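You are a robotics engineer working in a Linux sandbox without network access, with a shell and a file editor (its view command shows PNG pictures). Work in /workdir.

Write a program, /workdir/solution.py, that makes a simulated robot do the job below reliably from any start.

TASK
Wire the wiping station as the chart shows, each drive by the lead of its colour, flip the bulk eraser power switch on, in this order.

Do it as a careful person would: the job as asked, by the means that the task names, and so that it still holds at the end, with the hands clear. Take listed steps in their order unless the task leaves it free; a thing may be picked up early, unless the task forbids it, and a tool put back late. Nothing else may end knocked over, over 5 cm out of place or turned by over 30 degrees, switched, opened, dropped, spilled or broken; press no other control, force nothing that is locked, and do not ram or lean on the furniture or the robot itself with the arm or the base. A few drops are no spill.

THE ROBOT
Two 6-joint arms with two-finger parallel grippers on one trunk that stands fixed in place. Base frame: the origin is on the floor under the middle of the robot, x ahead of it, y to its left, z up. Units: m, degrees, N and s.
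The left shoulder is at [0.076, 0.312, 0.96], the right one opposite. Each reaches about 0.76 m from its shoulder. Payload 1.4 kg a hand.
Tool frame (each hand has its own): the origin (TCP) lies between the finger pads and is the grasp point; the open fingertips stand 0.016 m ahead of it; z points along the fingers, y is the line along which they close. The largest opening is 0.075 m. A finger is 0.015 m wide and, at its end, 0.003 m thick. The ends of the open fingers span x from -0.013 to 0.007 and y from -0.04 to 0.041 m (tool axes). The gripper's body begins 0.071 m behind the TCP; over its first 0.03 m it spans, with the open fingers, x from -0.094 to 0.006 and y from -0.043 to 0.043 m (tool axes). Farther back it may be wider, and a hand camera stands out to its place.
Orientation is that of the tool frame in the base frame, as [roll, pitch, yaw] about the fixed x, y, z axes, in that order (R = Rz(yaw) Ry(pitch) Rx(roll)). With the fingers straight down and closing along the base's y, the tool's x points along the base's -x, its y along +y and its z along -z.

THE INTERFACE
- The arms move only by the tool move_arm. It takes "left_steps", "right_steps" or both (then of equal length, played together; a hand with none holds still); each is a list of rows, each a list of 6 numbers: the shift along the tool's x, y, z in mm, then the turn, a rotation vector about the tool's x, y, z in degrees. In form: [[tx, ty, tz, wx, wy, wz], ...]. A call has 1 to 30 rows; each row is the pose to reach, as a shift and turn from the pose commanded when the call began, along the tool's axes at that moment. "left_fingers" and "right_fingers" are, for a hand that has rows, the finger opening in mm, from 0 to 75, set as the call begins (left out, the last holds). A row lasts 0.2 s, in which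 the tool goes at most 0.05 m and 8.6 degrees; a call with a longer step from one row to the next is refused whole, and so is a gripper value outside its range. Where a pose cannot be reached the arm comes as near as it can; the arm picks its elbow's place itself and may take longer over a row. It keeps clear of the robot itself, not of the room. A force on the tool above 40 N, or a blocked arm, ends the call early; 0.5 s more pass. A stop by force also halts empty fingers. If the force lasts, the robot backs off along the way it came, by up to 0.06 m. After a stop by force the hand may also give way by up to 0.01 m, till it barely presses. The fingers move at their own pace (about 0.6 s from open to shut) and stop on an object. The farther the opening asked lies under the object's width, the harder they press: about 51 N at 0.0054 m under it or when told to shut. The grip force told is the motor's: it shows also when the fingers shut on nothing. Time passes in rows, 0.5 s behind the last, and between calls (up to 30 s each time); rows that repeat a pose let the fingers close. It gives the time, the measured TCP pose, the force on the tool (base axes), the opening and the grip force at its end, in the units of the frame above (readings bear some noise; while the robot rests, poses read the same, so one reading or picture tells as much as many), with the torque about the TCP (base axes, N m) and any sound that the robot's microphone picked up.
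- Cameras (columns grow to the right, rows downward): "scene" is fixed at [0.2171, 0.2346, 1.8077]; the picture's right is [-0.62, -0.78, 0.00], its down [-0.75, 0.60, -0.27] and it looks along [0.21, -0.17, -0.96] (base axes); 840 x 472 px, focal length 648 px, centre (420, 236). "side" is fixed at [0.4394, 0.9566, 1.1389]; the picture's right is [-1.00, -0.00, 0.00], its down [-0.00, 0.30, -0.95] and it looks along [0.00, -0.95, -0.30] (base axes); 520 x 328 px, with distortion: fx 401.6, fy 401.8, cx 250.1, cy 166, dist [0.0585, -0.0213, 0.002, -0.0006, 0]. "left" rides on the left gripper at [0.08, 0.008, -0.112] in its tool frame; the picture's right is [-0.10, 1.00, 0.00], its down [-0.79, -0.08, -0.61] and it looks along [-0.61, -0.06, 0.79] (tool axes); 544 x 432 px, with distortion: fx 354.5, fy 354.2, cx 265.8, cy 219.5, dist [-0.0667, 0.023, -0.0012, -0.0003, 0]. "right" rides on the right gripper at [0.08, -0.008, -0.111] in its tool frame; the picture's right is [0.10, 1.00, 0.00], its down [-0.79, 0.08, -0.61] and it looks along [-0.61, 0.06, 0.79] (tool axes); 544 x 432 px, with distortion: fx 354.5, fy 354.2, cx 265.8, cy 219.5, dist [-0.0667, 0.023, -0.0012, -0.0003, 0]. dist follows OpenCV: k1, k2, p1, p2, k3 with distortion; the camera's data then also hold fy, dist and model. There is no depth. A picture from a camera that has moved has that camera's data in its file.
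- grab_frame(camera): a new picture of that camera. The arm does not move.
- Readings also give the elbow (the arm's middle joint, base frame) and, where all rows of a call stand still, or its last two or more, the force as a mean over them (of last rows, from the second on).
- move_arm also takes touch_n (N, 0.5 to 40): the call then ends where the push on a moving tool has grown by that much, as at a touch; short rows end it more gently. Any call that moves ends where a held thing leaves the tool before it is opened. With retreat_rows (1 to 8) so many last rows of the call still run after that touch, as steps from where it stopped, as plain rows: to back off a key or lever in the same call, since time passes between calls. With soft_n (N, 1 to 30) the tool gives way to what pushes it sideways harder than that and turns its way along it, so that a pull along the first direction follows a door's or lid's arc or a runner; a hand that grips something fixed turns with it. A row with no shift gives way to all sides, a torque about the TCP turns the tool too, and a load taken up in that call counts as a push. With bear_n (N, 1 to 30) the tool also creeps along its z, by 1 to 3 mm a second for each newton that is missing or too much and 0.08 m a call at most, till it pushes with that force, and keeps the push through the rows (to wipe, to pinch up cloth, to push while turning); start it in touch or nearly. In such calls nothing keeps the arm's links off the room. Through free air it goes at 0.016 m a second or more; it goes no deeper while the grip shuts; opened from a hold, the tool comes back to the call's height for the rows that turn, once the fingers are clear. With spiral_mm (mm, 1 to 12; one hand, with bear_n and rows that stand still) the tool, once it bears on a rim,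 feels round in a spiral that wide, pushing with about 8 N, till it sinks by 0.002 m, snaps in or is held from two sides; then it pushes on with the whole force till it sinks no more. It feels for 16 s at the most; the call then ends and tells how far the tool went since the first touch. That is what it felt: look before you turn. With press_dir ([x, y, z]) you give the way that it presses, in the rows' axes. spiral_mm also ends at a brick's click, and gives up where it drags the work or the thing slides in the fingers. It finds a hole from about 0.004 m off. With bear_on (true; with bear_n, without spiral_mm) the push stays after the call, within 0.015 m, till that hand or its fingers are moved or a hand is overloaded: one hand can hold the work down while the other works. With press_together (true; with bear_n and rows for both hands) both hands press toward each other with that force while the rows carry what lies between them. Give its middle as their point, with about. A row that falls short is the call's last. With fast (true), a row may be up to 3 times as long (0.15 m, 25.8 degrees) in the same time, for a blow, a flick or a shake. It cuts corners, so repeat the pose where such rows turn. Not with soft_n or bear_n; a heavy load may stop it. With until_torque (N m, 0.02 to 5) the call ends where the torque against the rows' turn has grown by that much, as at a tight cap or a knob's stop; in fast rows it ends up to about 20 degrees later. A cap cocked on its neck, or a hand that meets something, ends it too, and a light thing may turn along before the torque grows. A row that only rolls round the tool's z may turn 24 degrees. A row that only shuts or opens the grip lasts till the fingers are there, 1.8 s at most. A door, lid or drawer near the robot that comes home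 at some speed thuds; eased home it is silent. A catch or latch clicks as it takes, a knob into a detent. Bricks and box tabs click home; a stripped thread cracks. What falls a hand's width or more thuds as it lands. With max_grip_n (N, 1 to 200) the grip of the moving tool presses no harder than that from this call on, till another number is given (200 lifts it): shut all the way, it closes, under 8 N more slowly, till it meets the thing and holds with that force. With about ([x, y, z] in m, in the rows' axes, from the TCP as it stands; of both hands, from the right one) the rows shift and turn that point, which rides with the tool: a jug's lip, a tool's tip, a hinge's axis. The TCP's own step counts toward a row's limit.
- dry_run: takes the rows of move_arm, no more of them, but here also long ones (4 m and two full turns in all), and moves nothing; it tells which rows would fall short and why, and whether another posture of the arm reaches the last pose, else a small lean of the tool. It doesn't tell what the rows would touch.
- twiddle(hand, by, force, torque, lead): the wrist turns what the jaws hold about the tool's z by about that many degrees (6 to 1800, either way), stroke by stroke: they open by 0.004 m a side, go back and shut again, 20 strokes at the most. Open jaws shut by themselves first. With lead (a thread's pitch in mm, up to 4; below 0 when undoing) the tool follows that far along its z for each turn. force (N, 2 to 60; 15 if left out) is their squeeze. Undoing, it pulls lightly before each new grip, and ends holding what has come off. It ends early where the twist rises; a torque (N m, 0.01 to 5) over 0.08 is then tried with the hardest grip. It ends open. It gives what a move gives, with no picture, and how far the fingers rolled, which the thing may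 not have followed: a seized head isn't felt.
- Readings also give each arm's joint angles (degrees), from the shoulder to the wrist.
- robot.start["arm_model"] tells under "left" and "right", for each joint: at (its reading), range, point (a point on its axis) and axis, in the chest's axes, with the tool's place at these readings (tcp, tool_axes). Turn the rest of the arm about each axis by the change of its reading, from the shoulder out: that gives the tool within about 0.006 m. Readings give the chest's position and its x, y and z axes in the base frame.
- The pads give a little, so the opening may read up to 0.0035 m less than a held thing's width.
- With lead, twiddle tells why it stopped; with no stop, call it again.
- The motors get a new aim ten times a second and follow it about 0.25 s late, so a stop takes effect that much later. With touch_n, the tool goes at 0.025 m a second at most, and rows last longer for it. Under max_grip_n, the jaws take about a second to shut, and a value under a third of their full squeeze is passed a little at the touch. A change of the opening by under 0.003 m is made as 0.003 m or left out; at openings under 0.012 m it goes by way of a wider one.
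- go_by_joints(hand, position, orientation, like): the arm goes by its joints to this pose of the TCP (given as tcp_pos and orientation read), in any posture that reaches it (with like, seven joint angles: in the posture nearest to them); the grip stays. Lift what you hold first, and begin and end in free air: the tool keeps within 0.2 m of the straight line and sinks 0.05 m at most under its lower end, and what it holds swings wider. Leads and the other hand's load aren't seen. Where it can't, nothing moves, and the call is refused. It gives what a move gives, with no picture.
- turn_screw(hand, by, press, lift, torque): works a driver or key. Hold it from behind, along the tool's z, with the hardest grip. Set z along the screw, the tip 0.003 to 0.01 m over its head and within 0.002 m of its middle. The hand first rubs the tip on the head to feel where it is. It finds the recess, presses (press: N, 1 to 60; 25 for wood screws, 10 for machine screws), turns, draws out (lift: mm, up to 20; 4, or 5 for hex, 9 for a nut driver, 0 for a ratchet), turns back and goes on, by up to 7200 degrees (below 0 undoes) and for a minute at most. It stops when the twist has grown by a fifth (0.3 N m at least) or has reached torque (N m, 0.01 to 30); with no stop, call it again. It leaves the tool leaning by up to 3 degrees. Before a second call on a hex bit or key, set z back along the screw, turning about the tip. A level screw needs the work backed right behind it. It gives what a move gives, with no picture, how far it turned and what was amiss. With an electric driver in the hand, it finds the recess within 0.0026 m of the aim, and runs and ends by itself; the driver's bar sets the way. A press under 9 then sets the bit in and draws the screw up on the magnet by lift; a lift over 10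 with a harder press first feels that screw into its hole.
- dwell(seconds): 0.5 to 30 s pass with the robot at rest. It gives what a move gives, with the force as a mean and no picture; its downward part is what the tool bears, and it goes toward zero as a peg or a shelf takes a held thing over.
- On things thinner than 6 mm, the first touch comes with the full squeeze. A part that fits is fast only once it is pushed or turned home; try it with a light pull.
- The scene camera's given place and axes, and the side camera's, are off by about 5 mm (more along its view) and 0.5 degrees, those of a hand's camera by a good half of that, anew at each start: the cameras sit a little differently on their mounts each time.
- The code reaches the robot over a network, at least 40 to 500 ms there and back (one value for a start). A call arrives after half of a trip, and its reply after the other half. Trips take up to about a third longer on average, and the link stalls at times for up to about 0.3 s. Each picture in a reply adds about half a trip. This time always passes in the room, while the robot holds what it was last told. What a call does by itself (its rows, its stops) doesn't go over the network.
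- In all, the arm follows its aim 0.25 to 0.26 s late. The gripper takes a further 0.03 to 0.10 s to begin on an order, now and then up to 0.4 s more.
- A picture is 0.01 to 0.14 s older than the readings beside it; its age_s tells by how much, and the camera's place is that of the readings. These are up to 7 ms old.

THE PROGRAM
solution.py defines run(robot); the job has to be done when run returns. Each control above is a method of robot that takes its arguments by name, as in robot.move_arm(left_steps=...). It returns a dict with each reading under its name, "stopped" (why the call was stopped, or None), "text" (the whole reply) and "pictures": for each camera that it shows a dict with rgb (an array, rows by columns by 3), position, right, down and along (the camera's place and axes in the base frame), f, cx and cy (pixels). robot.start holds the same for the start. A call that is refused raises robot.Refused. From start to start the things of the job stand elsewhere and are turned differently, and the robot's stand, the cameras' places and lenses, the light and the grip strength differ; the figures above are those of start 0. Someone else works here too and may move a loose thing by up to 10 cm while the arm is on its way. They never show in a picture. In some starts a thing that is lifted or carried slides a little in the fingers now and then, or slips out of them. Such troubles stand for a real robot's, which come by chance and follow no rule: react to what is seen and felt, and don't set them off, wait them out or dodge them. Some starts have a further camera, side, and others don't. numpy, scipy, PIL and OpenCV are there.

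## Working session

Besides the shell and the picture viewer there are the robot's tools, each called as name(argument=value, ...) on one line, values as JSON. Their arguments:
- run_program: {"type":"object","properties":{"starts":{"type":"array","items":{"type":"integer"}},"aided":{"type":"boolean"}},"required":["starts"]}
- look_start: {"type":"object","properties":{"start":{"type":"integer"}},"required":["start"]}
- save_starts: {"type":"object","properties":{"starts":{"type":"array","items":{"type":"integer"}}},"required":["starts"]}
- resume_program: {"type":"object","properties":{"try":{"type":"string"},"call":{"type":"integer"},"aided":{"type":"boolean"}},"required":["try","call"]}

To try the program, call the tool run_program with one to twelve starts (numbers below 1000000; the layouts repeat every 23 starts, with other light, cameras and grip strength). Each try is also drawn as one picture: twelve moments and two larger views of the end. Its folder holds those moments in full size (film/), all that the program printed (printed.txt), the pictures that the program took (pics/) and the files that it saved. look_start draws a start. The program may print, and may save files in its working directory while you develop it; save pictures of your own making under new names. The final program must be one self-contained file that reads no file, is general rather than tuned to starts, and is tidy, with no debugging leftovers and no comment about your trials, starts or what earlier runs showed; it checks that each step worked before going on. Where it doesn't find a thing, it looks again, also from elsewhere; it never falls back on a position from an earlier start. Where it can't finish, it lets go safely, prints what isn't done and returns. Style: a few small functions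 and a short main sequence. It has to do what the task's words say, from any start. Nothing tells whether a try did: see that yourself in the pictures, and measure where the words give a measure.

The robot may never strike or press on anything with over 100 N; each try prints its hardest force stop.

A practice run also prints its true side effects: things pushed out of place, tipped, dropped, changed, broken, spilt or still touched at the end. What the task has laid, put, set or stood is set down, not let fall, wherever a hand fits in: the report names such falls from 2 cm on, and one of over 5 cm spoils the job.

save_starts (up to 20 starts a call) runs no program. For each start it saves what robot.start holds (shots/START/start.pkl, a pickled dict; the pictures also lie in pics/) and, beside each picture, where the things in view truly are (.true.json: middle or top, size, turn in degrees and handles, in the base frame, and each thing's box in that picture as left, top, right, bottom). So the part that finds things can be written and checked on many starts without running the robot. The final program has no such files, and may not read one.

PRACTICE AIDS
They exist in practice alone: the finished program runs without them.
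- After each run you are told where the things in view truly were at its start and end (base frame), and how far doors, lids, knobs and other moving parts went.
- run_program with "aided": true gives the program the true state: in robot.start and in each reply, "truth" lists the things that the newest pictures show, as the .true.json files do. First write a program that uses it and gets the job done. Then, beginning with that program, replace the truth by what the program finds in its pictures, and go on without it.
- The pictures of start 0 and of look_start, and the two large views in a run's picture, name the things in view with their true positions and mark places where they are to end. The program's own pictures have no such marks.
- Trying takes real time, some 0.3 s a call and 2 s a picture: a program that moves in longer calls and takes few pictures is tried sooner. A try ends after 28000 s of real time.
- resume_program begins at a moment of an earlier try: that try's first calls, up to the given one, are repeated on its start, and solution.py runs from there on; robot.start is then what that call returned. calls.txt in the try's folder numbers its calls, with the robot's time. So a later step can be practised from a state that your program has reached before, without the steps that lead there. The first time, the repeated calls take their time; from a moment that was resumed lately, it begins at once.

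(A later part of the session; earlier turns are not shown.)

run_program(starts=[15,16,17,18,19,20,21,22,23,31,32,36], aided=true)

```text
start 15: the program ran to its end; ended at 954 s after 478 calls; force stops 0; side effects: none; picture: runs/026_start15/film.png
truly, at the start (base frame, m): red drive lead middle [0.651, 0.306, 0.743]; red drive plug middle [0.688, 0.207, 0.745], turned -146.0 degrees; red drive plug middle [0.729, 0.235, 0.745], turned -146.0 degrees; yellow drive lead middle [0.35, 0.355, 0.743]; yellow drive plug middle [0.35, 0.249, 0.745], turned -167.0 degrees; yellow drive plug middle [0.398, 0.261, 0.745], turned -167.0 degrees; green drive lead middle [0.432, 0.321, 0.743]; green drive plug middle [0.458, 0.219, 0.745], turned -152.0 degrees; green drive plug middle [0.502, 0.242, 0.745], turned -152.0 degrees; blue drive lead middle [0.63, -0.263, 0.743]; blue drive plug middle [0.621, -0.158, 0.745], turned -9.0 degrees; blue drive plug middle [0.67, -0.166, 0.745], turned -9.0 degrees; white drive lead middle [0.37, -0.282, 0.743]; white drive plug middle [0.359, -0.177, 0.745], turned -8.0 degrees; white drive plug middle [0.408, -0.184, 0.745], turned -8.0 degrees; orange drive lead middle [0.496, -0.249, 0.743]
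truly, at the end (base frame, m): red drive lead middle [0.534, 0.099, 0.896]; red drive plug middle [0.564, 0.172, 0.857], turned 87.0 degrees; red drive plug middle [0.457, 0.067, 0.781], turned 93.0 degrees; yellow drive lead middle [0.526, 0.099, 0.88]; yellow drive plug middle [0.453, 0.143, 0.781], turned -88.0 degrees; yellow drive plug middle [0.563, 0.129, 0.857], turned -93.0 degrees; green drive lead middle [0.533, 0.015, 0.897]; green drive plug middle [0.46, -0.009, 0.781], turned -88.0 degrees; green drive plug middle [0.561, 0.084, 0.857], turned -92.0 degrees; blue drive lead middle [0.505, 0.018, 0.852]; blue drive plug middle [0.455, 0.105, 0.781], turned 91.0 degrees; blue drive plug middle [0.559, 0.041, 0.857], turned 86.0 degrees; white drive lead middle [0.556, -0.063, 0.841]; white drive plug middle [0.558, -0.003, 0.857], turned -93.0 degrees; white drive plug middle [0.462, -0.048, 0.781], turned -87.0 degrees; orange drive lead middle [0.519, -0.061, 0.845]

start 16: the program ran to its end; ended at 942 s after 467 calls; force stops 0; side effects: none; picture: runs/026_start16/film.png
truly, at the start (base frame, m): red drive lead middle [0.657, 0.371, 0.743]; red drive plug middle [0.627, 0.27, 0.745], turned 177.0 degrees; red drive plug middle [0.677, 0.268, 0.745], turned 177.0 degrees; yellow drive lead middle [0.376, 0.383, 0.743]; yellow drive plug middle [0.39, 0.279, 0.745], turned -159.0 degrees; yellow drive plug middle [0.437, 0.297, 0.745], turned -159.0 degrees; green drive lead middle [0.552, 0.363, 0.743]; green drive plug middle [0.504, 0.27, 0.745], turned 166.0 degrees; green drive plug middle [0.552, 0.258, 0.745], turned 166.0 degrees; blue drive lead middle [0.565, -0.283, 0.743]; blue drive plug middle [0.587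, -0.179, 0.745], turned -25.0 degrees; blue drive plug middle [0.632, -0.201, 0.745], turned -25.0 degrees; white drive lead middle [0.428, -0.295, 0.743]; white drive plug middle [0.384, -0.199, 0.745], turned 11.0 degrees; white drive plug middle [0.433, -0.19, 0.745], turned 11.0 degrees; orange drive lead middle [0.53, -0.302, 0.744]
truly, at the end (base frame, m): red drive lead middle [0.555, 0.103, 0.883]; red drive plug middle [0.568, 0.171, 0.857], turned 98.0 degrees; red drive plug middle [0.471, 0.083, 0.781], turned 105.0 degrees; yellow drive lead middle [0.541, 0.103, 0.855]; yellow drive plug middle [0.575, 0.128, 0.857], turned 98.0 degrees; yellow drive plug middle [0.449, 0.155, 0.781], turned 105.0 degrees; green drive lead middle [0.582, 0.021, 0.874]; green drive plug middle [0.583, 0.084, 0.857], turned 98.0 degrees; green drive plug middle [0.493, 0.01, 0.781], turned 105.0 degrees; blue drive lead middle [0.531, 0.03, 0.848]; blue drive plug middle [0.46, 0.119, 0.781], turned 107.0 degrees; blue drive plug middle [0.589, 0.041, 0.857], turned 98.0 degrees; white drive lead middle [0.585, -0.057, 0.831]; white drive plug middle [0.504, -0.027, 0.781], turned 106.0 degrees; white drive plug middle [0.596, -0.003, 0.857], turned 97.0 degrees; orange drive lead middle [0.568, 0.031, 0.888]

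start 17: the program ran to its end; ended at 976 s after 484 calls; force stops 1, the hardest at 40 N; side effects: none; picture: runs/026_start17/film.png
truly, at the start (base frame, m): red drive lead middle [0.576, 0.413, 0.743]; red drive plug middle [0.549, 0.31, 0.745], turned 179.0 degrees; red drive plug middle [0.599, 0.31, 0.745], turned 179.0 degrees; yellow drive lead middle [0.331, 0.368, 0.742]; yellow drive plug middle [0.355, 0.265, 0.745], turned -153.0 degrees; yellow drive plug middle [0.399, 0.288, 0.745], turned -153.0 degrees; green drive lead middle [0.446, 0.333, 0.743]; green drive plug middle [0.453, 0.228, 0.745], turned -162.0 degrees; green drive plug middle [0.501, 0.243, 0.745], turned -162.0 degrees; blue drive lead middle [0.628, -0.307, 0.743]; blue drive plug middle [0.566, -0.221, 0.745], turned 22.0 degrees; blue drive plug middle [0.612, -0.202, 0.745], turned 22.0 degrees; white drive lead middle [0.377, -0.243, 0.743]; white drive plug middle [0.388, -0.138, 0.745], turned -20.0 degrees; white drive plug middle [0.435, -0.155, 0.745], turned -20.0 degrees; orange drive lead middle [0.532, -0.245, 0.743]
truly, at the end (base frame, m): red drive lead middle [0.53, 0.093, 0.888]; red drive plug middle [0.555, 0.163, 0.857], turned 95.0 degrees; red drive plug middle [0.444, 0.075, 0.781], turned 97.0 degrees; yellow drive lead middle [0.519, 0.093, 0.87]; yellow drive plug middle [0.435, 0.15, 0.781], turned -83.0 degrees; yellow drive plug middle [0.559, 0.118, 0.857], turned -86.0 degrees; green drive lead middle [0.536, 0.012, 0.889]; green drive plug middle [0.563, 0.075, 0.857], turned 94.0 degrees; green drive plug middle [0.455, 0.0, 0.781], turned 97.0 degrees; blue drive lead middle [0.52, 0.024, 0.837]; blue drive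 plug middle [0.44, 0.113, 0.781], turned 96.0 degrees; blue drive plug middle [0.568, 0.031, 0.857], turned 93.0 degrees; white drive lead middle [0.554, -0.069, 0.844]; white drive plug middle [0.572, -0.012, 0.857], turned -86.0 degrees; white drive plug middle [0.46, -0.038, 0.781], turned -83.0 degrees; orange drive lead middle [0.526, -0.052, 0.832]

start 18: the program ran to its end; ended at 1105 s after 464 calls; force stops 0; side effects: wiping orange lead a is still touched; wiping orange lead b is still touched; picture: runs/026_start18/film.png
truly, at the start (base frame, m): red drive lead middle [0.618, 0.358, 0.743]; red drive plug middle [0.614, 0.252, 0.745], turned -169.0 degrees; red drive plug middle [0.663, 0.262, 0.745], turned -169.0 degrees; yellow drive lead middle [0.356, 0.332, 0.743]; yellow drive plug middle [0.391, 0.232, 0.745], turned -147.0 degrees; yellow drive plug middle [0.433, 0.26, 0.745], turned -147.0 degrees; green drive lead middle [0.489, 0.34, 0.743]; green drive plug middle [0.493, 0.235, 0.745], turned -164.0 degrees; green drive plug middle [0.542, 0.248, 0.745], turned -164.0 degrees; blue drive lead middle [0.601, -0.272, 0.744]; blue drive plug middle [0.604, -0.17, 0.745], turned -18.0 degrees; blue drive plug middle [0.65, -0.176, 0.745], turned -17.0 degrees; white drive lead middle [0.401, -0.29, 0.743]; white drive plug middle [0.356, -0.194, 0.745], turned 11.0 degrees; white drive plug middle [0.405, -0.184, 0.745], turned 11.0 degrees; orange drive lead middle [0.532, -0.254, 0.743]
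truly, at the end (base frame, m): red drive lead middle [0.538, 0.095, 0.884]; red drive plug middle [0.572, 0.158, 0.857], turned 85.0 degrees; red drive plug middle [0.449, 0.093, 0.781], turned 93.0 degrees; yellow drive lead middle [0.524, 0.093, 0.861]; yellow drive plug middle [0.443, 0.168, 0.781], turned -87.0 degrees; yellow drive plug middle [0.568, 0.115, 0.857], turned -96.0 degrees; green drive lead middle [0.544, 0.011, 0.873]; green drive plug middle [0.564, 0.071, 0.857], turned 85.0 degrees; green drive plug middle [0.455, 0.017, 0.781], turned 93.0 degrees; blue drive lead middle [0.499, 0.031, 0.848]; blue drive plug middle [0.446, 0.131, 0.781], turned 95.0 degrees; blue drive plug middle [0.56, 0.028, 0.857], turned 84.0 degrees; white drive lead middle [0.543, -0.063, 0.839]; white drive plug middle [0.458, -0.021, 0.781], turned 94.0 degrees; white drive plug middle [0.556, -0.016, 0.857], turned 84.0 degrees; orange drive lead middle [0.585, -0.143, 0.963]

start 19: the program ran to its end; ended at 990 s after 456 calls; force stops 0; side effects: none; picture: runs/026_start19/film.png
truly, at the start (base frame, m): red drive lead middle [0.593, 0.364, 0.744]; red drive plug middle [0.581, 0.257, 0.745], turned -172.0 degrees; red drive plug middle [0.63, 0.268, 0.745], turned -173.0 degrees; yellow drive lead middle [0.439, 0.352, 0.743]; yellow drive plug middle [0.381, 0.264, 0.745], turned 160.0 degrees; yellow drive plug middle [0.429, 0.247, 0.745], turned 161.0 degrees; green drive lead middle [0.531, 0.386, 0.743]; green drive plug middle [0.484, 0.29, 0.745], turned 167.0 degrees; green drive plug middle [0.528, 0.284, 0.745], turned 163.0 degrees; blue drive lead middle [0.641, -0.302, 0.743]; blue drive plug middle [0.581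, -0.215, 0.745], turned 21.0 degrees; blue drive plug middle [0.628, -0.198, 0.745], turned 21.0 degrees; white drive lead middle [0.335, -0.236, 0.742]; white drive plug middle [0.365, -0.135, 0.745], turned -30.0 degrees; white drive plug middle [0.408, -0.16, 0.745], turned -30.0 degrees; orange drive lead middle [0.542, -0.225, 0.743]
truly, at the end (base frame, m): red drive lead middle [0.551, 0.098, 0.881]; red drive plug middle [0.574, 0.167, 0.857], turned 93.0 degrees; red drive plug middle [0.464, 0.096, 0.781], turned 94.0 degrees; yellow drive lead middle [0.538, 0.104, 0.86]; yellow drive plug middle [0.576, 0.124, 0.857], turned 91.0 degrees; yellow drive plug middle [0.457, 0.172, 0.781], turned 93.0 degrees; green drive lead middle [0.553, 0.023, 0.887]; green drive plug middle [0.579, 0.08, 0.857], turned 93.0 degrees; green drive plug middle [0.47, 0.021, 0.781], turned 95.0 degrees; blue drive lead middle [0.525, 0.037, 0.846]; blue drive plug middle [0.461, 0.134, 0.781], turned 94.0 degrees; blue drive plug middle [0.581, 0.036, 0.857], turned 91.0 degrees; white drive lead middle [0.573, -0.049, 0.834]; white drive plug middle [0.584, -0.008, 0.857], turned -88.0 degrees; white drive plug middle [0.473, -0.017, 0.781], turned -87.0 degrees; orange drive lead middle [0.56, 0.033, 0.876]

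start 20: the program ran to its end; ended at 912 s after 448 calls; force stops 0; side effects: none; picture: runs/026_start20/film.png
truly, at the start (base frame, m): red drive lead middle [0.609, 0.396, 0.743]; red drive plug middle [0.583, 0.293, 0.745], turned 177.0 degrees; red drive plug middle [0.633, 0.294, 0.745], turned -180.0 degrees; yellow drive lead middle [0.367, 0.344, 0.743]; yellow drive plug middle [0.378, 0.239, 0.745], turned -160.0 degrees; yellow drive plug middle [0.425, 0.256, 0.745], turned -160.0 degrees; green drive lead middle [0.542, 0.363, 0.743]; green drive plug middle [0.487, 0.274, 0.745], turned 161.0 degrees; green drive plug middle [0.534, 0.257, 0.745], turned 162.0 degrees; blue drive lead middle [0.626, -0.294, 0.743]; blue drive plug middle [0.588, -0.195, 0.745], turned 8.0 degrees; blue drive plug middle [0.638, -0.189, 0.745], turned 8.0 degrees; white drive lead middle [0.379, -0.246, 0.743]; white drive plug middle [0.373, -0.14, 0.745], turned -10.0 degrees; white drive plug middle [0.422, -0.149, 0.745], turned -10.0 degrees; orange drive lead middle [0.487, -0.238, 0.743]
truly, at the end (base frame, m): red drive lead middle [0.531, 0.111, 0.882]; red drive plug middle [0.559, 0.178, 0.857], turned 92.0 degrees; red drive plug middle [0.442, 0.101, 0.781], turned 96.0 degrees; yellow drive lead middle [0.519, 0.114, 0.862]; yellow drive plug middle [0.432, 0.176, 0.781], turned -84.0 degrees; yellow drive plug middle [0.561, 0.134, 0.857], turned -88.0 degrees; green drive lead middle [0.545, 0.029, 0.873]; green drive plug middle [0.563, 0.091, 0.857], turned 92.0 degrees; green drive plug middle [0.452, 0.026, 0.781], turned 96.0 degrees; blue drive lead middle [0.504, 0.044, 0.847]; blue drive plug middle [0.437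, 0.139, 0.782], turned 99.0 degrees; blue drive plug middle [0.565, 0.047, 0.857], turned 92.0 degrees; white drive lead middle [0.55, -0.049, 0.837]; white drive plug middle [0.457, -0.012, 0.781], turned 97.0 degrees; white drive plug middle [0.567, 0.002, 0.858], turned 91.0 degrees; orange drive lead middle [0.511, -0.034, 0.843]

start 21: the program ran to its end; ended at 926 s after 456 calls; force stops 0; side effects: none; picture: runs/026_start21/film.png
truly, at the start (base frame, m): red drive lead middle [0.522, 0.425, 0.743]; red drive plug middle [0.503, 0.321, 0.745], turned -177.0 degrees; red drive plug middle [0.553, 0.324, 0.745], turned -177.0 degrees; yellow drive lead middle [0.441, 0.347, 0.743]; yellow drive plug middle [0.384, 0.258, 0.745], turned 161.0 degrees; yellow drive plug middle [0.432, 0.242, 0.745], turned 161.0 degrees; green drive lead middle [0.537, 0.356, 0.748]; green drive plug middle [0.506, 0.258, 0.745], turned 175.0 degrees; green drive plug middle [0.556, 0.253, 0.745], turned 175.0 degrees; blue drive lead middle [0.603, -0.262, 0.743]; blue drive plug middle [0.599, -0.157, 0.745], turned -12.0 degrees; blue drive plug middle [0.648, -0.167, 0.745], turned -12.0 degrees; white drive lead middle [0.394, -0.252, 0.743]; white drive plug middle [0.375, -0.148, 0.745], turned -4.0 degrees; white drive plug middle [0.425, -0.151, 0.745], turned -4.0 degrees; orange drive lead middle [0.504, -0.276, 0.743]
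truly, at the end (base frame, m): red drive lead middle [0.541, 0.07, 0.895]; red drive plug middle [0.472, 0.086, 0.781], turned -87.0 degrees; red drive plug middle [0.585, 0.145, 0.857], turned -91.0 degrees; yellow drive lead middle [0.559, 0.174, 0.846]; yellow drive plug middle [0.585, 0.101, 0.857], turned 89.0 degrees; yellow drive plug middle [0.467, 0.162, 0.781], turned 92.0 degrees; green drive lead middle [0.552, 0.007, 0.892]; green drive plug middle [0.584, 0.057, 0.857], turned 89.0 degrees; green drive plug middle [0.475, 0.01, 0.781], turned 92.0 degrees; blue drive lead middle [0.522, 0.023, 0.84]; blue drive plug middle [0.469, 0.124, 0.781], turned 91.0 degrees; blue drive plug middle [0.584, 0.013, 0.857], turned 89.0 degrees; white drive lead middle [0.541, -0.087, 0.868]; white drive plug middle [0.477, -0.028, 0.781], turned 92.0 degrees; white drive plug middle [0.583, -0.031, 0.858], turned 88.0 degrees; orange drive lead middle [0.566, 0.011, 0.875]

start 22: the program ran to its end; ended at 1008 s after 511 calls; force stops 0; side effects: none; picture: runs/026_start22/film.png
truly, at the start (base frame, m): red drive lead middle [0.699, 0.335, 0.744]; red drive plug middle [0.648, 0.248, 0.745], turned 155.0 degrees; red drive plug middle [0.694, 0.227, 0.745], turned 155.0 degrees; yellow drive lead middle [0.382, 0.357, 0.743]; yellow drive plug middle [0.348, 0.257, 0.745], turned 175.0 degrees; yellow drive plug middle [0.398, 0.252, 0.745], turned 175.0 degrees; green drive lead middle [0.548, 0.359, 0.743]; green drive plug middle [0.502, 0.264, 0.745], turned 168.0 degrees; green drive plug middle [0.551, 0.253, 0.745], turned 168.0 degrees; blue drive lead middle [0.673, -0.23, 0.743]; blue drive plug middle [0.629,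 -0.134, 0.745], turned 11.0 degrees; blue drive plug middle [0.678, -0.125, 0.745], turned 11.0 degrees; white drive lead middle [0.415, -0.263, 0.743]; white drive plug middle [0.385, -0.162, 0.745], turned 2.0 degrees; white drive plug middle [0.435, -0.16, 0.745], turned 2.0 degrees; orange drive lead middle [0.573, -0.21, 0.743]
truly, at the end (base frame, m): red drive lead middle [0.542, 0.121, 0.896]; red drive plug middle [0.558, 0.178, 0.857], turned 90.0 degrees; red drive plug middle [0.469, 0.1, 0.781], turned 94.0 degrees; yellow drive lead middle [0.54, 0.112, 0.855]; yellow drive plug middle [0.559, 0.134, 0.857], turned 90.0 degrees; yellow drive plug middle [0.461, 0.176, 0.781], turned 94.0 degrees; green drive lead middle [0.514, 0.115, 0.851]; green drive plug middle [0.477, 0.025, 0.781], turned 97.0 degrees; green drive plug middle [0.559, 0.089, 0.857], turned 93.0 degrees; blue drive lead middle [0.519, 0.042, 0.846]; blue drive plug middle [0.465, 0.138, 0.781], turned 95.0 degrees; blue drive plug middle [0.56, 0.046, 0.857], turned 90.0 degrees; white drive lead middle [0.543, -0.058, 0.878]; white drive plug middle [0.48, -0.013, 0.781], turned 96.0 degrees; white drive plug middle [0.56, 0.002, 0.857], turned 90.0 degrees; orange drive lead middle [0.559, 0.038, 0.881]

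start 23: the program ran to its end; ended at 1101 s after 541 calls; force stops 0; side effects: wiping red lead b is still touched; picture: runs/026_start23/film.png
truly, at the start (base frame, m): red drive lead middle [0.563, 0.369, 0.743]; red drive plug middle [0.567, 0.264, 0.745], turned -164.0 degrees; red drive plug middle [0.615, 0.277, 0.745], turned -164.0 degrees; yellow drive lead middle [0.392, 0.394, 0.743]; yellow drive plug middle [0.383, 0.289, 0.745], turned -172.0 degrees; yellow drive plug middle [0.432, 0.297, 0.745], turned -172.0 degrees; green drive lead middle [0.453, 0.286, 0.743]; green drive plug middle [0.382, 0.205, 0.745], turned -178.0 degrees; green drive plug middle [0.432, 0.206, 0.745], turned -178.0 degrees; blue drive lead middle [0.476, -0.345, 0.743]; blue drive plug middle [0.451, -0.242, 0.745], turned 0.0 degrees; blue drive plug middle [0.501, -0.242, 0.745], turned 0.0 degrees; white drive lead middle [0.407, -0.271, 0.743]; white drive plug middle [0.374, -0.171, 0.745], turned 4.0 degrees; white drive plug middle [0.424, -0.167, 0.745], turned 4.0 degrees; orange drive lead middle [0.477, -0.259, 0.747]
truly, at the end (base frame, m): red drive lead middle [0.57, 0.09, 0.905]; red drive plug middle [0.589, 0.16, 0.857], turned 90.0 degrees; red drive plug middle [0.486, 0.061, 0.807], turned 84.0 degrees; yellow drive lead middle [0.562, 0.088, 0.875]; yellow drive plug middle [0.589, 0.116, 0.857], turned 89.0 degrees; yellow drive plug middle [0.489, 0.143, 0.781], turned 84.0 degrees; green drive lead middle [0.545, -0.006, 0.855]; green drive plug middle [0.588, 0.071, 0.857], turned -91.0 degrees; green drive plug middle [0.476, -0.008, 0.781], turned 85.0 degrees; blue drive lead middle [0.574, 0.096, 0.878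]; blue drive plug middle [0.588, 0.028, 0.857], turned 90.0 degrees; blue drive plug middle [0.486, 0.106, 0.781], turned 85.0 degrees; white drive lead middle [0.558, 0.011, 0.86]; white drive plug middle [0.588, -0.016, 0.857], turned 91.0 degrees; white drive plug middle [0.473, -0.046, 0.781], turned 87.0 degrees; orange drive lead middle [0.567, 0.014, 0.881]

start 31: the program ran to its end; ended at 971 s after 504 calls; force stops 0; side effects: none; picture: runs/026_start31/film.png
truly, at the start (base frame, m): red drive lead middle [0.612, 0.388, 0.743]; red drive plug middle [0.59, 0.284, 0.745], turned -178.0 degrees; red drive plug middle [0.64, 0.286, 0.745], turned -178.0 degrees; yellow drive lead middle [0.372, 0.386, 0.743]; yellow drive plug middle [0.391, 0.283, 0.745], turned -156.0 degrees; yellow drive plug middle [0.436, 0.303, 0.745], turned -156.0 degrees; green drive lead middle [0.485, 0.353, 0.743]; green drive plug middle [0.49, 0.247, 0.745], turned -164.0 degrees; green drive plug middle [0.538, 0.261, 0.745], turned -164.0 degrees; blue drive lead middle [0.637, -0.307, 0.743]; blue drive plug middle [0.579, -0.219, 0.745], turned 19.0 degrees; blue drive plug middle [0.626, -0.202, 0.745], turned 19.0 degrees; white drive lead middle [0.408, -0.256, 0.744]; white drive plug middle [0.379, -0.155, 0.745], turned 7.0 degrees; white drive plug middle [0.415, -0.153, 0.745], turned 8.0 degrees; orange drive lead middle [0.466, -0.243, 0.744]
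truly, at the end (base frame, m): red drive lead middle [0.549, 0.101, 0.891]; red drive plug middle [0.568, 0.17, 0.857], turned 97.0 degrees; red drive plug middle [0.473, 0.082, 0.781], turned 93.0 degrees; yellow drive lead middle [0.544, 0.098, 0.873]; yellow drive plug middle [0.573, 0.126, 0.857], turned 97.0 degrees; yellow drive plug middle [0.47, 0.158, 0.781], turned 91.0 degrees; green drive lead middle [0.559, 0.02, 0.886]; green drive plug middle [0.578, 0.083, 0.857], turned 96.0 degrees; green drive plug middle [0.476, 0.006, 0.782], turned 92.0 degrees; blue drive lead middle [0.57, 0.112, 0.869]; blue drive plug middle [0.584, 0.04, 0.857], turned 97.0 degrees; blue drive plug middle [0.472, 0.12, 0.781], turned 94.0 degrees; white drive lead middle [0.574, -0.058, 0.842]; white drive plug middle [0.478, -0.032, 0.781], turned 92.0 degrees; white drive plug middle [0.59, -0.005, 0.857], turned 95.0 degrees; orange drive lead middle [0.562, 0.023, 0.886]

start 32: the program ran to its end; ended at 1102 s after 460 calls; force stops 0; side effects: wiping white lead a is still touched; picture: runs/026_start32/film.png
truly, at the start (base frame, m): red drive lead middle [0.594, 0.37, 0.743]; red drive plug middle [0.573, 0.267, 0.745], turned -178.0 degrees; red drive plug middle [0.623, 0.269, 0.745], turned -178.0 degrees; yellow drive lead middle [0.38, 0.331, 0.743]; yellow drive plug middle [0.381, 0.225, 0.745], turned -166.0 degrees; yellow drive plug middle [0.43, 0.237, 0.745], turned -166.0 degrees; green drive lead middle [0.51, 0.383, 0.743]; green drive plug middle [0.476, 0.283, 0.745], turned 174.0 degrees; green drive plug middle [0.525, 0.278, 0.745], turned 174.0 degrees; blue drive lead middle [0.599, -0.249, 0.743]; blue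 drive plug middle [0.612, -0.145, 0.745], turned -21.0 degrees; blue drive plug middle [0.659, -0.162, 0.745], turned -21.0 degrees; white drive lead middle [0.371, -0.237, 0.743]; white drive plug middle [0.348, -0.134, 0.745], turned -1.0 degrees; white drive plug middle [0.398, -0.135, 0.745], turned -1.0 degrees; orange drive lead middle [0.485, -0.278, 0.743]
truly, at the end (base frame, m): red drive lead middle [0.556, 0.104, 0.88]; red drive plug middle [0.586, 0.17, 0.857], turned 92.0 degrees; red drive plug middle [0.461, 0.094, 0.781], turned 93.0 degrees; yellow drive lead middle [0.55, 0.105, 0.832]; yellow drive plug middle [0.589, 0.126, 0.857], turned 92.0 degrees; yellow drive plug middle [0.455, 0.169, 0.781], turned 93.0 degrees; green drive lead middle [0.566, 0.02, 0.874]; green drive plug middle [0.592, 0.082, 0.857], turned 92.0 degrees; green drive plug middle [0.468, 0.018, 0.781], turned 93.0 degrees; blue drive lead middle [0.527, 0.036, 0.848]; blue drive plug middle [0.458, 0.131, 0.781], turned 95.0 degrees; blue drive plug middle [0.595, 0.038, 0.857], turned 93.0 degrees; white drive lead middle [0.403, 0.027, 1.069]; white drive plug middle [0.422, 0.069, 1.161], turned -160.0 degrees; white drive plug middle [0.398, 0.043, 0.888], turned -91.0 degrees; orange drive lead middle [0.561, 0.032, 0.882]

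start 36: the program ran to its end; ended at 964 s after 464 calls; force stops 0; side effects: none; picture: runs/026_start36/film.png
truly, at the start (base frame, m): red drive lead middle [0.577, 0.35, 0.743]; red drive plug middle [0.565, 0.245, 0.745], turned -173.0 degrees; red drive plug middle [0.614, 0.251, 0.745], turned -173.0 degrees; yellow drive lead middle [0.403, 0.363, 0.743]; yellow drive plug middle [0.36, 0.267, 0.745], turned 170.0 degrees; yellow drive plug middle [0.409, 0.258, 0.745], turned 170.0 degrees; green drive lead middle [0.49, 0.392, 0.743]; green drive plug middle [0.47, 0.289, 0.745], turned -177.0 degrees; green drive plug middle [0.52, 0.291, 0.745], turned -177.0 degrees; blue drive lead middle [0.48, -0.346, 0.744]; blue drive plug middle [0.448, -0.245, 0.745], turned 5.0 degrees; blue drive plug middle [0.497, -0.242, 0.746], turned 3.0 degrees; white drive lead middle [0.356, -0.211, 0.743]; white drive plug middle [0.372, -0.107, 0.745], turned -23.0 degrees; white drive plug middle [0.418, -0.127, 0.745], turned -23.0 degrees; orange drive lead middle [0.499, -0.248, 0.743]
truly, at the end (base frame, m): red drive lead middle [0.554, 0.108, 0.882]; red drive plug middle [0.586, 0.174, 0.858], turned 87.0 degrees; red drive plug middle [0.464, 0.108, 0.781], turned 92.0 degrees; yellow drive lead middle [0.541, 0.114, 0.857]; yellow drive plug middle [0.584, 0.131, 0.857], turned 86.0 degrees; yellow drive plug middle [0.459, 0.183, 0.781], turned 92.0 degrees; green drive lead middle [0.561, 0.026, 0.873]; green drive plug middle [0.582, 0.087, 0.857], turned 86.0 degrees; green drive plug middle [0.469, 0.032, 0.781], turned 92.0 degrees; blue drive lead middle [0.519, 0.045, 0.846]; blue drive plug middle [0.461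, 0.145, 0.781], turned 93.0 degrees; blue drive plug middle [0.58, 0.043, 0.857], turned 86.0 degrees; white drive lead middle [0.552, -0.057, 0.849]; white drive plug middle [0.578, -0.001, 0.857], turned -94.0 degrees; white drive plug middle [0.472, -0.006, 0.781], turned -88.0 degrees; orange drive lead middle [0.549, 0.037, 0.891]
```

```bash
cd /workdir; python3 tmp/sum.py runs/026_start* | cut -c1-330
```

```text
026_start15 t954 
  #28 t33 whi/r p1.9 [4]C16.1 C16.1 [2]C16.3 gldS! gldSS! 
  #94 t167 ora/r p1.9 [4]C16.1 C16.1 [2]C16.3 gldS! gldS! 
  #158 t304 blu/r p1.7 [2]C16.3 C16.3 [2]C16.6 [2]C16.3 glldS! gllldS! 
  #239 t476 gre/l p2.2 [2]C16.3 C16.8 [2]C16.3 [2]C16.1 gllldS! glldS! 
  #315 t634 yel/l p1.9 [2]C16.3 C16.3 [2]C16.3 C16.1 gldS! glldS! 
  #381 t765 red/l* p1.9 LAY#389 
  #396 t790 red/l p1.9 [2]C16.6 [2]C16.3 [2]C16.3 glldS! glldS! SWITCH#476:9 click 0.00344244289855
026_start16 t942 
  #28 t34 yel/l p1.6 [2]C16.1 [4]C16.1 glldS! gldS! 
  #90 t166 gre/l p1.6 [4]C16.1 P [6]C16.6 [2]C16.3 gldS! gldS! 
  #170 t353 red/l p1.6 [4]C16.1 [2]C16.1 gldS! gldS! 
  #235 t494 whi/r p1.8 [2]C16.3 [4]C16.3 gldS! gldS! 
  #295 t626 ora/r p1.6 [2]C16.1 [2]C16.3 gldSS! gllldS! 
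  #357 t751 blu/r p2.1 [2]C16.1 [2]C16.1 gldS! gldS! SWITCH#423:9 0.79 -0.00725033004828 SWITCH#437:14 0.75 -0.0071722603834 SWITCH#451:20 0.76 -0.0073467170001 SWITCH#465:26 0.79 -0.0071315400116 Not#467:done: all leads are wired, but the switch is still off.
026_start17 t976 
  #28 t33 ora/r p1.8 [4]C15.6 C16.2 [4]C16.2 gldS! gldS EVENT#92:92 seat stopped in row 4 (right hand): the force on the toolS! 
  #99 t179 blu/r p1.8 [2]C16.5 [2]C16.2 C16.2 P [4]C16.2 gllldS! glldS! 
  #181 t351 whi/r p1.8 [4]C15.9 C16.2 [4]C16.2 glldS! gldS! 
  #256 t518 yel/l p2.1 [2]C16.2 [2]C16.2 glldS! gldS! 
  #314 t636 gre/l p2.1 [4]C15.6 C15.9 [2]C16.5 [2]C16.2 C16.2 glllldS! glldS! 
  #400 t814 red/l p1.8 [4]C15.9 C16.2 [2]C16.2 C16.2 glldS! glldS! SWITCH#482:9 click 0.00376683493672
026_start18 t1105 
  #28 t43 yel/l p2.0 [2]C16.3 [4]C16.3 gldS! gldS! 
  #89 t189 gre/l p1.8 [2]C16.0 [4]C16.0 gllllll PULL#139 gllllldSS! gldS! 
  #176 t400 red/l p2.0 [2]C16.3 [2]C16.3 gllllll PULL#222 glllldll PULL#241 gldS! gllldS! 
  #277 t636 whi/r p2.0 [2]C16.0 [6]C16.0 C16.3 glllldS! glllldS! 
  #358 t838 blu/r p2.0 [2]C16.0 C16.0 [4]C16.3 gldS! glldS! 
  #424 t1002 ora/r p2.0 [2]C16.0 [4]C16.3 gl CAPPED#464
026_start19 t990 
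  #28 t40 whi/r p2.1 [2]C16.1 [2]C16.1 C16.1 HANG#65 [2]C16.3 gldS! glldS! 
  #112 t222 ora/r p2.1 [2]C16.0 C16.0 [2]C16.1 C16.1 gldS! gldS! 
  #177 t363 blu/r p2.1 [2]C16.1 C16.0 C16.1 [2]C16.1 C16.1 glldS! gldS! 
  #252 t527 yel/l p1.7 [2]C16.0 C16.1 [2]C16.1 gldS! gldS! 
  #312 t662 red/l p1.7 [2]C16.1 C16.1 [2]C16.1 glldS! gldS! 
  #374 t806 gre/l p2.1 [2]C16.1 C16.1 P [4]C16.1 gllldS! gldS! SWITCH#454:9 click 0.00363242982724
026_start20 t912 
  #28 t34 yel/l p2.1 [2]C16.1 C16.1 [2]C16.1 C16.1 gldS! gldS! 
  #92 t156 gre/l p2.1 [2]C16.1 C16.1 [2]C16.1 glldS! glldS! 
  #156 t283 red/l p2.1 [6]C16.4 [2]C16.1 glldS! gldS! 
  #227 t437 whi/r p2.1 [2]C16.1 [6]C16.1 gld gldS! 
  #291 t575 ora/r p1.8 [2]C16.1 [6]C16.4 gldldS! glldS! 
  #362 t729 blu/r p1.8 [2]C16.4 P [8]C16.4 C16.4 gldS! gldS! SWITCH#446:9 click 0.00348183819952
026_start21 t926 
  #28 t33 ora/r p1.8 [2]C16.1 C16.1 [6]C16.1 gldS! gldS! 
  #96 t170 blu/r p2.1 [2]C16.1 [6]C16.1 gldS! glldldS! 
  #166 t324 whi/r p2.1 [2]C16.3 [6]C16.1 glldSS! gldS! 
  #239 t485 yel/l p1.6 [2]C16.1 [6]C16.1 gldS! gllldS! 
  #307 t629 gre/l p2.8 [2]C16.3 EVENT#327:327 hand_over None thud [2]C16.1 gldS! gldS! 
  #368 t753 red/r p1.6 [2]C16.1 P [6]C16.3 C16.3 gldS! gllldSS! SWITCH#454:9 click 0.00387899483486
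026_start22 t1008 
  #28 t37 yel/l p2.3 [2]C16.3 C16.3 C16.3 [2]C16.3 gllldS! glldS! 
  #98 t176 gre/l p1.9 [2]C16.0 C16.3 C16.3 C16.3 [4]C16.0 glldS! glldS! 
  #174 t335 red/l p1.5 [2]C16.3 C16.0 P [4]C16.0 C16.3 glldS! glldS! 
  #253 t507 ora/r p1.9 [2]C16.0 C16.0 [2]C16.0 gllldS! gldS! 
  #317 t639 blu/r p1.5 [2]C16.3 [2]C16.3 C16.3 gldS! gldllldS! 
  #385 t784 whi/r p2.3 [2]C16.0 C16.0 [4]C16.3 C16.0 C16.0 gldS! gldS! SWITCH#467:9 0.77 -0.00727627877825 SWITCH#481:14 0.80 -0.0071607739752 SWITCH#495:20 click -0.007164338685 SWITCH#509:26 click 0.0043379088004
026_start23 t1101 
  #28 t33 whi/r p2.0 [2]C16.2 C16.2 C16.2 [2]C16.2 glldlldlld PULL#88 glldS! gldS! 
  #117 t204 ora/r p0.0 
  #134 t232 ora/r p0.0 
  #148 t255 ora/r p2.0 [4]C16.0 C16.2 [2]C16.5 [2]C16.5 gldSS! glldS! 
  #226 t427 blu/r p2.2 [4]C0.0 [2]C16.2 C16.2 [2]C16.2 gldS! gldS! 
  #305 t595 yel/l p2.2 [4]C16.2 C16.2 [2]C16.0 C16.2 gldS! gldS! 
  #373 t732 gre/l p2.2 [4]C15.7 C16.2 P [4]C0.0 [2]C0.0 [2]C16.2 C16.2 glldS! gldS! 
  #469 t948 red/l p2.0 [4]C15.4 C16.2 P [4]C0.0 [2]C16.0 C16.2 gldS! CAPPED#541
026_start31 t971 
  #28 t32 blu/r p1.8 [2]C16.2 C16.2 [2]C16.2 C16.2 HANG#68 [2]C16.2 C16.4 C16.2 C16.4 [2]C16.2 C16.4 C16.4 gldSS! gldS! 
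  #147 t248 whi/r p1.8 [2]C16.0 [6]C16.0 glldS! glllllldS! 
  #224 t415 ora/r p1.8 [2]C16.0 P [6]C16.4 gldS! gldS! 
  #295 t562 yel/l p2.0 [2]C16.0 C16.2 [4]C16.0 C16.2 gldS! gldS! 
  #364 t700 gre/l p1.8 [2]C16.2 [2]C16.2 C16.2 gldS! gldS! 
  #424 t817 red/l p2.0 [2]C16.2 C16.0 [4]C16.2 C16.2 gldS! gldS! SWITCH#502:9 click 0.00376815712877
026_start32 t1101 
  #28 t44 yel/l p1.7 [2]C16.2 [2]C16.2 glldS! HANG#74 UNPLUG#76 PULL#84 EVENT#85:85 pull_out None pop PULL#85 P [6]C16.2 glldS! gldldSSS! 
  #149 t329 gre/l p1.7 [2]C16.2 [2]C16.2 glldS! glldS! 
  #209 t473 red/l p1.7 [2]C16.2 C16.2 [2]C16.2 gllldS! glldS! 
  #280 t639 ora/r p2.0 [2]C16.2 C16.2 [6]C16.2 glldS! gldS! 
  #351 t820 blu/r p1.7 [2]C16.2 P [6]C16.2 gldS! gldldS! 
  #421 t998 whi/r p1.7 [2]C16.5 [2]C16.2 [3]CAPPED#460
026_start36 t964 
  #28 t38 yel/l p2.0 [2]C16.4 C16.4 C16.4 [2]C16.2 C16.0 gldS! gldldS! 
  #100 t182 gre/l p2.0 [2]C16.0 [2]C16.2 gldS! gldS! 
  #156 t304 red/l p2.2 [2]C16.0 [2]C16.2 glldS! glldS! 
  #221 t442 whi/r p2.0 [2]C16.2 [6]C16.2 glldS! gldllS! 
  #292 t607 blu/r p1.8 [2]C16.0 [6]C16.0 glldS! glldS! 
  #361 t757 ora/r p2.0 [2]C16.2 C16.4 C16.2 [6]C16.4 gldS! gllldS! SWITCH#448:9 0.74 -0.00727406967369 SWITCH#462:14 click 0.0037411578387
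```

```bash
cd /workdir && for s in 16 22 36 15; do echo == $s; grep -n 'switch' runs/026_start$s/log.txt | cut -c1-200 | head -26; done
```

```text
== 16
458:  #411 move t=866.4 (5505s) r:[0.3979, -0.0672, 0.8998] w=0.0 F=[-1.2, 0.0, 0.8] switch_on  
459:  #412 move t=867.6 (5508s) r:[0.4096, -0.0686, 0.8166] w=0.0 F=[-0.6, 0.4, 2.1] switch_on  
460:   None switch 413_rswitch_on q 0.70 [581.2  63.  844. ] [ 0.1 -0.2  9.2] n3 [0.5 0.2 0.6] miss [-47.7   1.4  39.7] [ 0.2  1.4 -0.4] snap 
461:  #414 move t=871.2 (5520s) r:[0.433, -0.0666, 0.7916] w=0.0 F=[0.7, -0.5, -1.1] switch_on  
462:   None switch 415_rswitch_on q 0.58 [579.1  63.4 844.2] [-0.2  0.3 10.9] n3 [-1.   4.5 -0.3] miss [-27.   -2.   10.5] [-0.2 -0.1 -1. ] snap 
463:  #416 move t=874.6 (5535s) r:[0.4337, -0.0653, 0.7925] w=0.0 F=[0.8, -0.1, -0.1] switch_on  
464:   None switch 417_rswitch_on q 0.57 [579.3  62.4 844.1] [ 0.5 -0.1 10.4] n3 [0.  3.7 1.2] miss [-27.2  -0.6  12.4] [-0.6  0.3 -0.8]  
465:  #418 move t=878.8 (5595s) r:[0.4524, -0.0659, 0.7916] w=0.0 F=[-3.4, -1.8, 1.6] switch_on  
466:   None switch 419_rswitch_on q 0.66 [579.5  64.6 844. ] [ 0.2  0.3 11. ] n1 [1.7 0.  1.3] miss [-12.6   0.3   9.5] [-1.1  1.4 -1. ]  
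467:  #420 move t=880.2 (5608s) r:[0.4069, -0.0601, 0.8995] w=0.0 F=[-0.4, -1.5, -0.9] switch_on  
468:  #421 move t=881.9 (5615s) r:[0.3776, 0.0007, 0.9768] w=0.0 F=[-3.7, -5.2, -2.7] switch_on  
469:  #423 move t=883.4 (5624s) r:[0.3768, 0.0006, 0.9768] w=0.075 F=[-2.9, -3.9, -1.5] switch_on  
471:  #425 move t=885.1 (5634s) r:[0.39, -0.0699, 0.8764] w=0.0 F=[4.1, 3.7, -1.1] switch_on  
472:  #426 move t=886.3 (5639s) r:[0.4105, -0.0674, 0.812] w=0.0 F=[-0.2, 0.5, 2.6] switch_on  
473:   None switch 427_rswitch_on q 0.68 [582.1  63.4 844.6] [ 0.1 -0.1  9.4] n3 [ 5.1 -0.5  0.3] miss [-59.5   6.2  34.6] [ 0.2  0.3 -2.7]  
474:  #428 move t=889.8 (5656s) r:[0.4465, -0.0679, 0.7922] w=0.0 F=[0.8, -0.3, 0.1] switch_on  
475:   None switch 429_rswitch_on q 0.60 [580.1  65.6 844.4] [-0.  -0.   9.8] n3 [-0.6  0.4  0.4] miss [-26.1  -2.9  11.3] [-0.3  0.2 -0.4]  
476:  #430 move t=893.1 (5668s) r:[0.4456, -0.0658, 0.7926] w=0.0 F=[0.5, 0.6, 0.1] switch_on  
477:   None switch 431_rswitch_on q 0.63 [581.3  64.5 844.6] [ 0.   0.  10.2] n3 [-0.6  1.6  0.2] miss [-27.7  -0.1  11.9] [-0.3  0.3 -0.5]  
478:  #432 move t=897.5 (5714s) r:[0.4749, -0.0634, 0.7971] w=0.0 F=[-0.6, -1.4, 1.5] switch_on  
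479:   None switch 433_rswitch_on q 0.64 [579.1  66.9 843.9] [ 0.   0.3 10. ] n0 [0. 0. 0.] miss [ 3.  -3.4 16. ] [-0.1 -0.8 -0.5]  
480:  #434 move t=898.9 (5725s) r:[0.4228, -0.0649, 0.9037] w=0.0 F=[-1.6, -2.2, -0.3] switch_on  
481:  #435 move t=900.5 (5730s) r:[0.3762, 0.0002, 0.9741] w=0.0 F=[-4.8, -5.4, -2.7] switch_on  
482:  #437 move t=902.0 (5737s) r:[0.3765, 0.0011, 0.9762] w=0.075 F=[-3.3, -3.6, -1.9] switch_on  
484:  #439 move t=903.6 (5743s) r:[0.3923, -0.0783, 0.8686] w=0.0 F=[3.2, 2.3, -1.8] switch_on  
485:  #440 move t=904.9 (5747s) r:[0.4219, -0.069, 0.8117] w=0.0 F=[-0.9, -0.1, 1.9] switch_on  
== 22
497:  #455 move t=930.0 (5711s) r:[0.3878, -0.0469, 0.8905] w=0.0 F=[-0.6, 1.9, 2.6] switch_on  
498:  #456 move t=931.3 (5716s) r:[0.4022, -0.049, 0.8118] w=0.0 F=[-0.8, 1.2, 2.1] switch_on  
499:   None switch 457_rswitch_on q 0.64 [555.5  72.4 842.9] [0.1 0.2 0.8] n3 [-0.  -0.1  0. ] miss [-48.    0.8  33.9] [ 0.2  0.5 -0. ] snap 
500:  #458 move t=934.8 (5729s) r:[0.4263, -0.0476, 0.7904] w=0.0 F=[-0.1, 0.2, -0.6] switch_on  
501:   None switch 459_rswitch_on q 0.65 [553.1  73.9 843.3] [ 0.1 -0.   0.8] n2 [ 0.2 -0.3  0.5] miss [-25.3  -2.8   9.6] [-0.2  0.5  0.1] snap 
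502:  #460 move t=938.2 (5739s) r:[0.4277, -0.0446, 0.7939] w=0.0 F=[0.6, 0.1, 0.1] switch_on  
503:   None switch 461_rswitch_on q 0.59 [553.9  72.9 843.5] [0.1 0.1 1.1] n2 [-0.3  0.8  0.3] miss [-24.7   1.6  13.1] [-0.   0.2 -0.2]  
504:  #462 move t=942.5 (5781s) r:[0.4579, -0.0415, 0.8073] w=0.0 F=[-0.3, -0.5, 2.3] switch_on  
505:   None switch 463_rswitch_on q 0.71 [553.2  75.9 842.6] [-0.1  0.   1.5] n2 [ 1.8 -0.8  0.6] miss [ 1.8  3.2 25.2] [ 0.1 -0.5 -0.2]  
506:  #464 move t=944.0 (5795s) r:[0.3978, -0.0363, 0.8982] w=0.0 F=[-0.8, -2.3, 0.1] switch_on  
507:  #465 move t=945.7 (5800s) r:[0.372, -0.0009, 0.9738] w=0.0 F=[-4.8, -4.3, -2.2] switch_on  
508:  #467 move t=947.2 (5806s) r:[0.371, -0.001, 0.9735] w=0.0749 F=[-4.0, -3.3, -2.8] switch_on  
510:  #469 move t=949.0 (5814s) r:[0.3778, -0.0569, 0.8673] w=0.0 F=[3.5, 3.8, -1.7] switch_on  
511:  #470 move t=950.2 (5817s) r:[0.4065, -0.0489, 0.8126] w=0.0 F=[-0.6, 0.7, 3.0] switch_on  
512:   None switch 471_rswitch_on q 0.63 [554.9  73.2 843.3] [ 0.2 -0.1 -0.4] n3 [ 2.5 -2.6  0.3] miss [-50.    1.1  34.4] [-0.4  0.6 -1.1]  
513:  #472 move t=953.7 (5830s) r:[0.4308, -0.0486, 0.7878] w=0.0 F=[0.7, 0.7, -1.7] switch_on  
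514:   None switch 473_rswitch_on q 0.67 [555.2  72.7 843.8] [0.  0.2 1.2] n2 [-1.9  3.9 -0.2] miss [-28.8  -1.9   7. ] [-0.2  0.3 -1.2]  
515:  #474 move t=957.2 (5840s) r:[0.4362, -0.0437, 0.7976] w=0.0 F=[-0.1, -0.3, -0.3] switch_on  
516:   None switch 475_rswitch_on q 0.64 [554.8  73.1 843.5] [-0.  -0.2  1.1] n2 [-1.6  3.7  0.2] miss [-23.3   2.3  17. ] [ 0.1  0.4 -0.9]  
517:  #476 move t=961.5 (5874s) r:[0.4681, -0.041, 0.8085] w=0.0 F=[-0.6, -0.2, 1.0] switch_on  
518:   None switch 477_rswitch_on q 0.70 [553.4  76.  842.4] [-0.2  0.1  1.6] n2 [-0.3  2.5  0.2] miss [ 5.5  2.  26.2] [ 0.4 -1.  -1.2]  
519:  #478 move t=962.9 (5892s) r:[0.4092, -0.0387, 0.8969] w=0.0 F=[0.0, -1.2, -0.3] switch_on  
520:  #479 move t=964.6 (5896s) r:[0.3773, -0.0051, 0.9752] w=0.0 F=[-3.7, -4.4, -2.7] switch_on  
521:  #481 move t=966.6 (5902s) r:[0.376, -0.0055, 0.9755] w=0.0749 F=[0.7, 0.0, -1.4] switch_on  
523:  #483 move t=968.3 (5909s) r:[0.3808, -0.0612, 0.8696] w=0.0 F=[1.4, 2.8, -2.2] switch_on  
524:  #484 move t=969.6 (5911s) r:[0.4123, -0.0514, 0.8124] w=0.0 F=[-0.4, 0.6, 2.9] switch_on  
== 36
480:  #436 move t=924.0 (5418s) r:[0.3887, -0.0307, 0.9033] w=0.0 F=[1.0, -0.7, 2.3] switch_on  
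481:  #437 move t=925.3 (5420s) r:[0.4023, -0.032, 0.8198] w=0.0 F=[0.0, 1.1, 1.8] switch_on  
482:   None switch 438_rswitch_on q 0.79 [575.6  60.  846.3] [ 0.4 -0.1 -3.1] n3 [-0.5  0.4 -0.4] miss [-44.2   3.   34.4] [0.  0.3 0.6] snap 
483:  #439 move t=928.9 (5430s) r:[0.4226, -0.0316, 0.7982] w=0.0 F=[-0.7, -0.7, 0.2] switch_on  
484:   None switch 440_rswitch_on q 0.66 [573.1  60.  844.8] [-0.1 -0.4 -3.6] n3 [-0.4 -1.1  0.9] miss [-24.4  -0.5  10.1] [0.2 0.4 0.3] snap 
485:  #441 move t=932.4 (5439s) r:[0.4212, -0.0306, 0.801] w=0.0 F=[0.4, -0.2, -1.1] switch_on  
486:   None switch 442_rswitch_on q 0.67 [573.2  60.4 844.9] [-0.1  0.  -3.5] n3 [ 0.2 -0.9 -0.1] miss [-25.8   0.2  12.9] [0.2 0.3 0.5]  
487:  #443 move t=936.8 (5466s) r:[0.4541, -0.0265, 0.8161] w=0.0 F=[0.3, -0.1, 1.8] switch_on  
488:   None switch 444_rswitch_on q 0.77 [571.6  62.1 842. ] [-0.2  0.2 -2.7] n2 [ 1.6 -1.3  0.7] miss [ 4.4  2.5 27.1] [ 0.6 -1.1 -0.4]  
489:  #445 move t=938.3 (5479s) r:[0.3929, -0.0213, 0.9029] w=0.0 F=[-0.8, -1.1, 0.8] switch_on  
490:  #446 move t=940.2 (5483s) r:[0.3729, 0.0144, 0.9818] w=0.0 F=[-5.5, -4.1, -1.9] switch_on  
491:  #448 move t=942.0 (5489s) r:[0.3726, 0.0145, 0.9817] w=0.0748 F=[-3.1, -4.0, -2.0] switch_on  
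493:  #450 move t=943.9 (5495s) r:[0.3766, -0.042, 0.8754] w=0.0 F=[2.3, 2.5, -2.2] switch_on  
494:  #451 move t=945.2 (5498s) r:[0.4023, -0.0316, 0.8205] w=0.0 F=[-0.9, 1.3, 2.1] switch_on  
495:   None switch 452_rswitch_on q 0.74 [575.8  59.7 845.6] [ 0.3  0.2 -3. ] n3 [ 1.6 -0.3 -0.9] miss [-47.4   4.5  34.6] [ 0.2 -0.4 -1. ]  
496:  #453 move t=948.8 (5508s) r:[0.4253, -0.0328, 0.7992] w=0.0 F=[-0.1, -0.2, -0.5] switch_on  
497:   None switch 454_rswitch_on q 0.68 [572.3  61.4 844.7] [-0.1 -0.2 -3.4] n3 [-0.  -1.   0.5] miss [-24.8  -1.7  11.1] [0.2 0.8 0.4]  
498:  #455 move t=952.3 (5518s) r:[0.4234, -0.0309, 0.8002] w=0.0 F=[0.0, 0.7, -0.7] switch_on  
499:   None switch 456_rswitch_on q 0.67 [573.6  59.8 844.6] [-0.  -0.1 -3.4] n3 [ 0.1 -0.6  0.2] miss [-27.6   1.   11.9] [-0.1  0.9  0.3]  
500:  #457 move t=956.7 (5547s) r:[0.4611, -0.0262, 0.8165] w=0.0 F=[0.3, -0.3, 2.0] switch_on  click
501:   None switch 458_rswitch_on q 0.77 [571.8  62.5 842.4] [-0.1  0.3 -2.8] n2 [ 2.2 -1.6  0.4] miss [ 6.8  3.9 26.8] [ 0.8 -1.1 -0.1] click 
502:  #459 move t=958.3 (5560s) r:[0.3979, -0.0245, 0.908] w=0.0 F=[-0.3, -1.4, -0.6] switch_on  
503:  #460 move t=960.0 (5564s) r:[0.3727, 0.0114, 0.9806] w=0.0 F=[-4.8, -4.6, -3.8] switch_on  
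504:  #462 move t=961.7 (5570s) r:[0.3716, 0.0116, 0.9805] w=0.0744 F=[-3.0, -3.5, -2.1] switch_on  
506:  #464 move t=964.3 (5585s) r:[0.307, -0.3477, 1.0489] w=0.0744 F=[1.3, 1.0, 2.7] switch_on  
== 15
509:  #464 move t=935.0 (5918s) r:[0.3892, -0.0798, 0.8916] w=0.0 F=[1.0, 1.0, 2.8] switch_on  
510:  #465 move t=936.2 (5921s) r:[0.4021, -0.0816, 0.8108] w=0.0 F=[0.0, 1.3, 1.4] switch_on  
511:   None switch 466_rswitch_on q 0.62 [560.7  63.8 844.7] [ 0.4 -0.3 -3.7] n2 [ 3.6  0.5 -0.3] miss [-45.5   2.1  29.3] [-0.2  0.9  0.8] snap 
512:  #467 move t=939.5 (5934s) r:[0.424, -0.0807, 0.7936] w=0.0 F=[-1.4, -1.4, 0.2] switch_on  
513:   None switch 468_rswitch_on q 0.60 [558.1  63.8 839.9] [-0.1  0.1 -3.5] n1 [ 0.2 -0.2  0.6] miss [-23.9   1.4  12.3] [ 0.4 -0.2 -0.3] snap 
514:  #469 move t=942.8 (5944s) r:[0.4212, -0.0822, 0.7932] w=0.0 F=[-1.1, -0.1, -0.7] switch_on  
515:   None switch 470_rswitch_on q 0.60 [558.9  63.7 840.1] [-0.2  0.  -3.3] n1 [-0.   0.3  0.4] miss [-27.7  -0.4  12.2] [ 0.5  0.1 -0.3]  
516:  #471 move t=947.0 (5962s) r:[0.4551, -0.0791, 0.8059] w=0.0 F=[-1.2, -1.0, 3.6] switch_on  click
517:   None switch 472_rswitch_on q 0.50 [554.7  64.6 828.3] [-0.1 -0.1 -4.9] n2 [ 0.4  3.  -0.9] miss [ 6.3 -0.7 26.1] [ 1.2 -2.  -0. ] click 
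518:  #473 move t=948.3 (5967s) r:[0.3968, -0.072, 0.9012] w=0.0 F=[-0.2, -1.8, -0.6] switch_on  
519:  #474 move t=949.9 (5970s) r:[0.3727, -0.0049, 0.9767] w=0.0 F=[-3.5, -5.6, -2.7] switch_on  
520:  #476 move t=951.3 (5975s) r:[0.3713, -0.0048, 0.9769] w=0.0749 F=[-3.7, -6.2, -2.8] switch_on  
522:  #478 move t=953.7 (5983s) r:[0.2972, -0.3559, 1.0441] w=0.0749 F=[1.2, 0.1, 2.7] switch_on  
```

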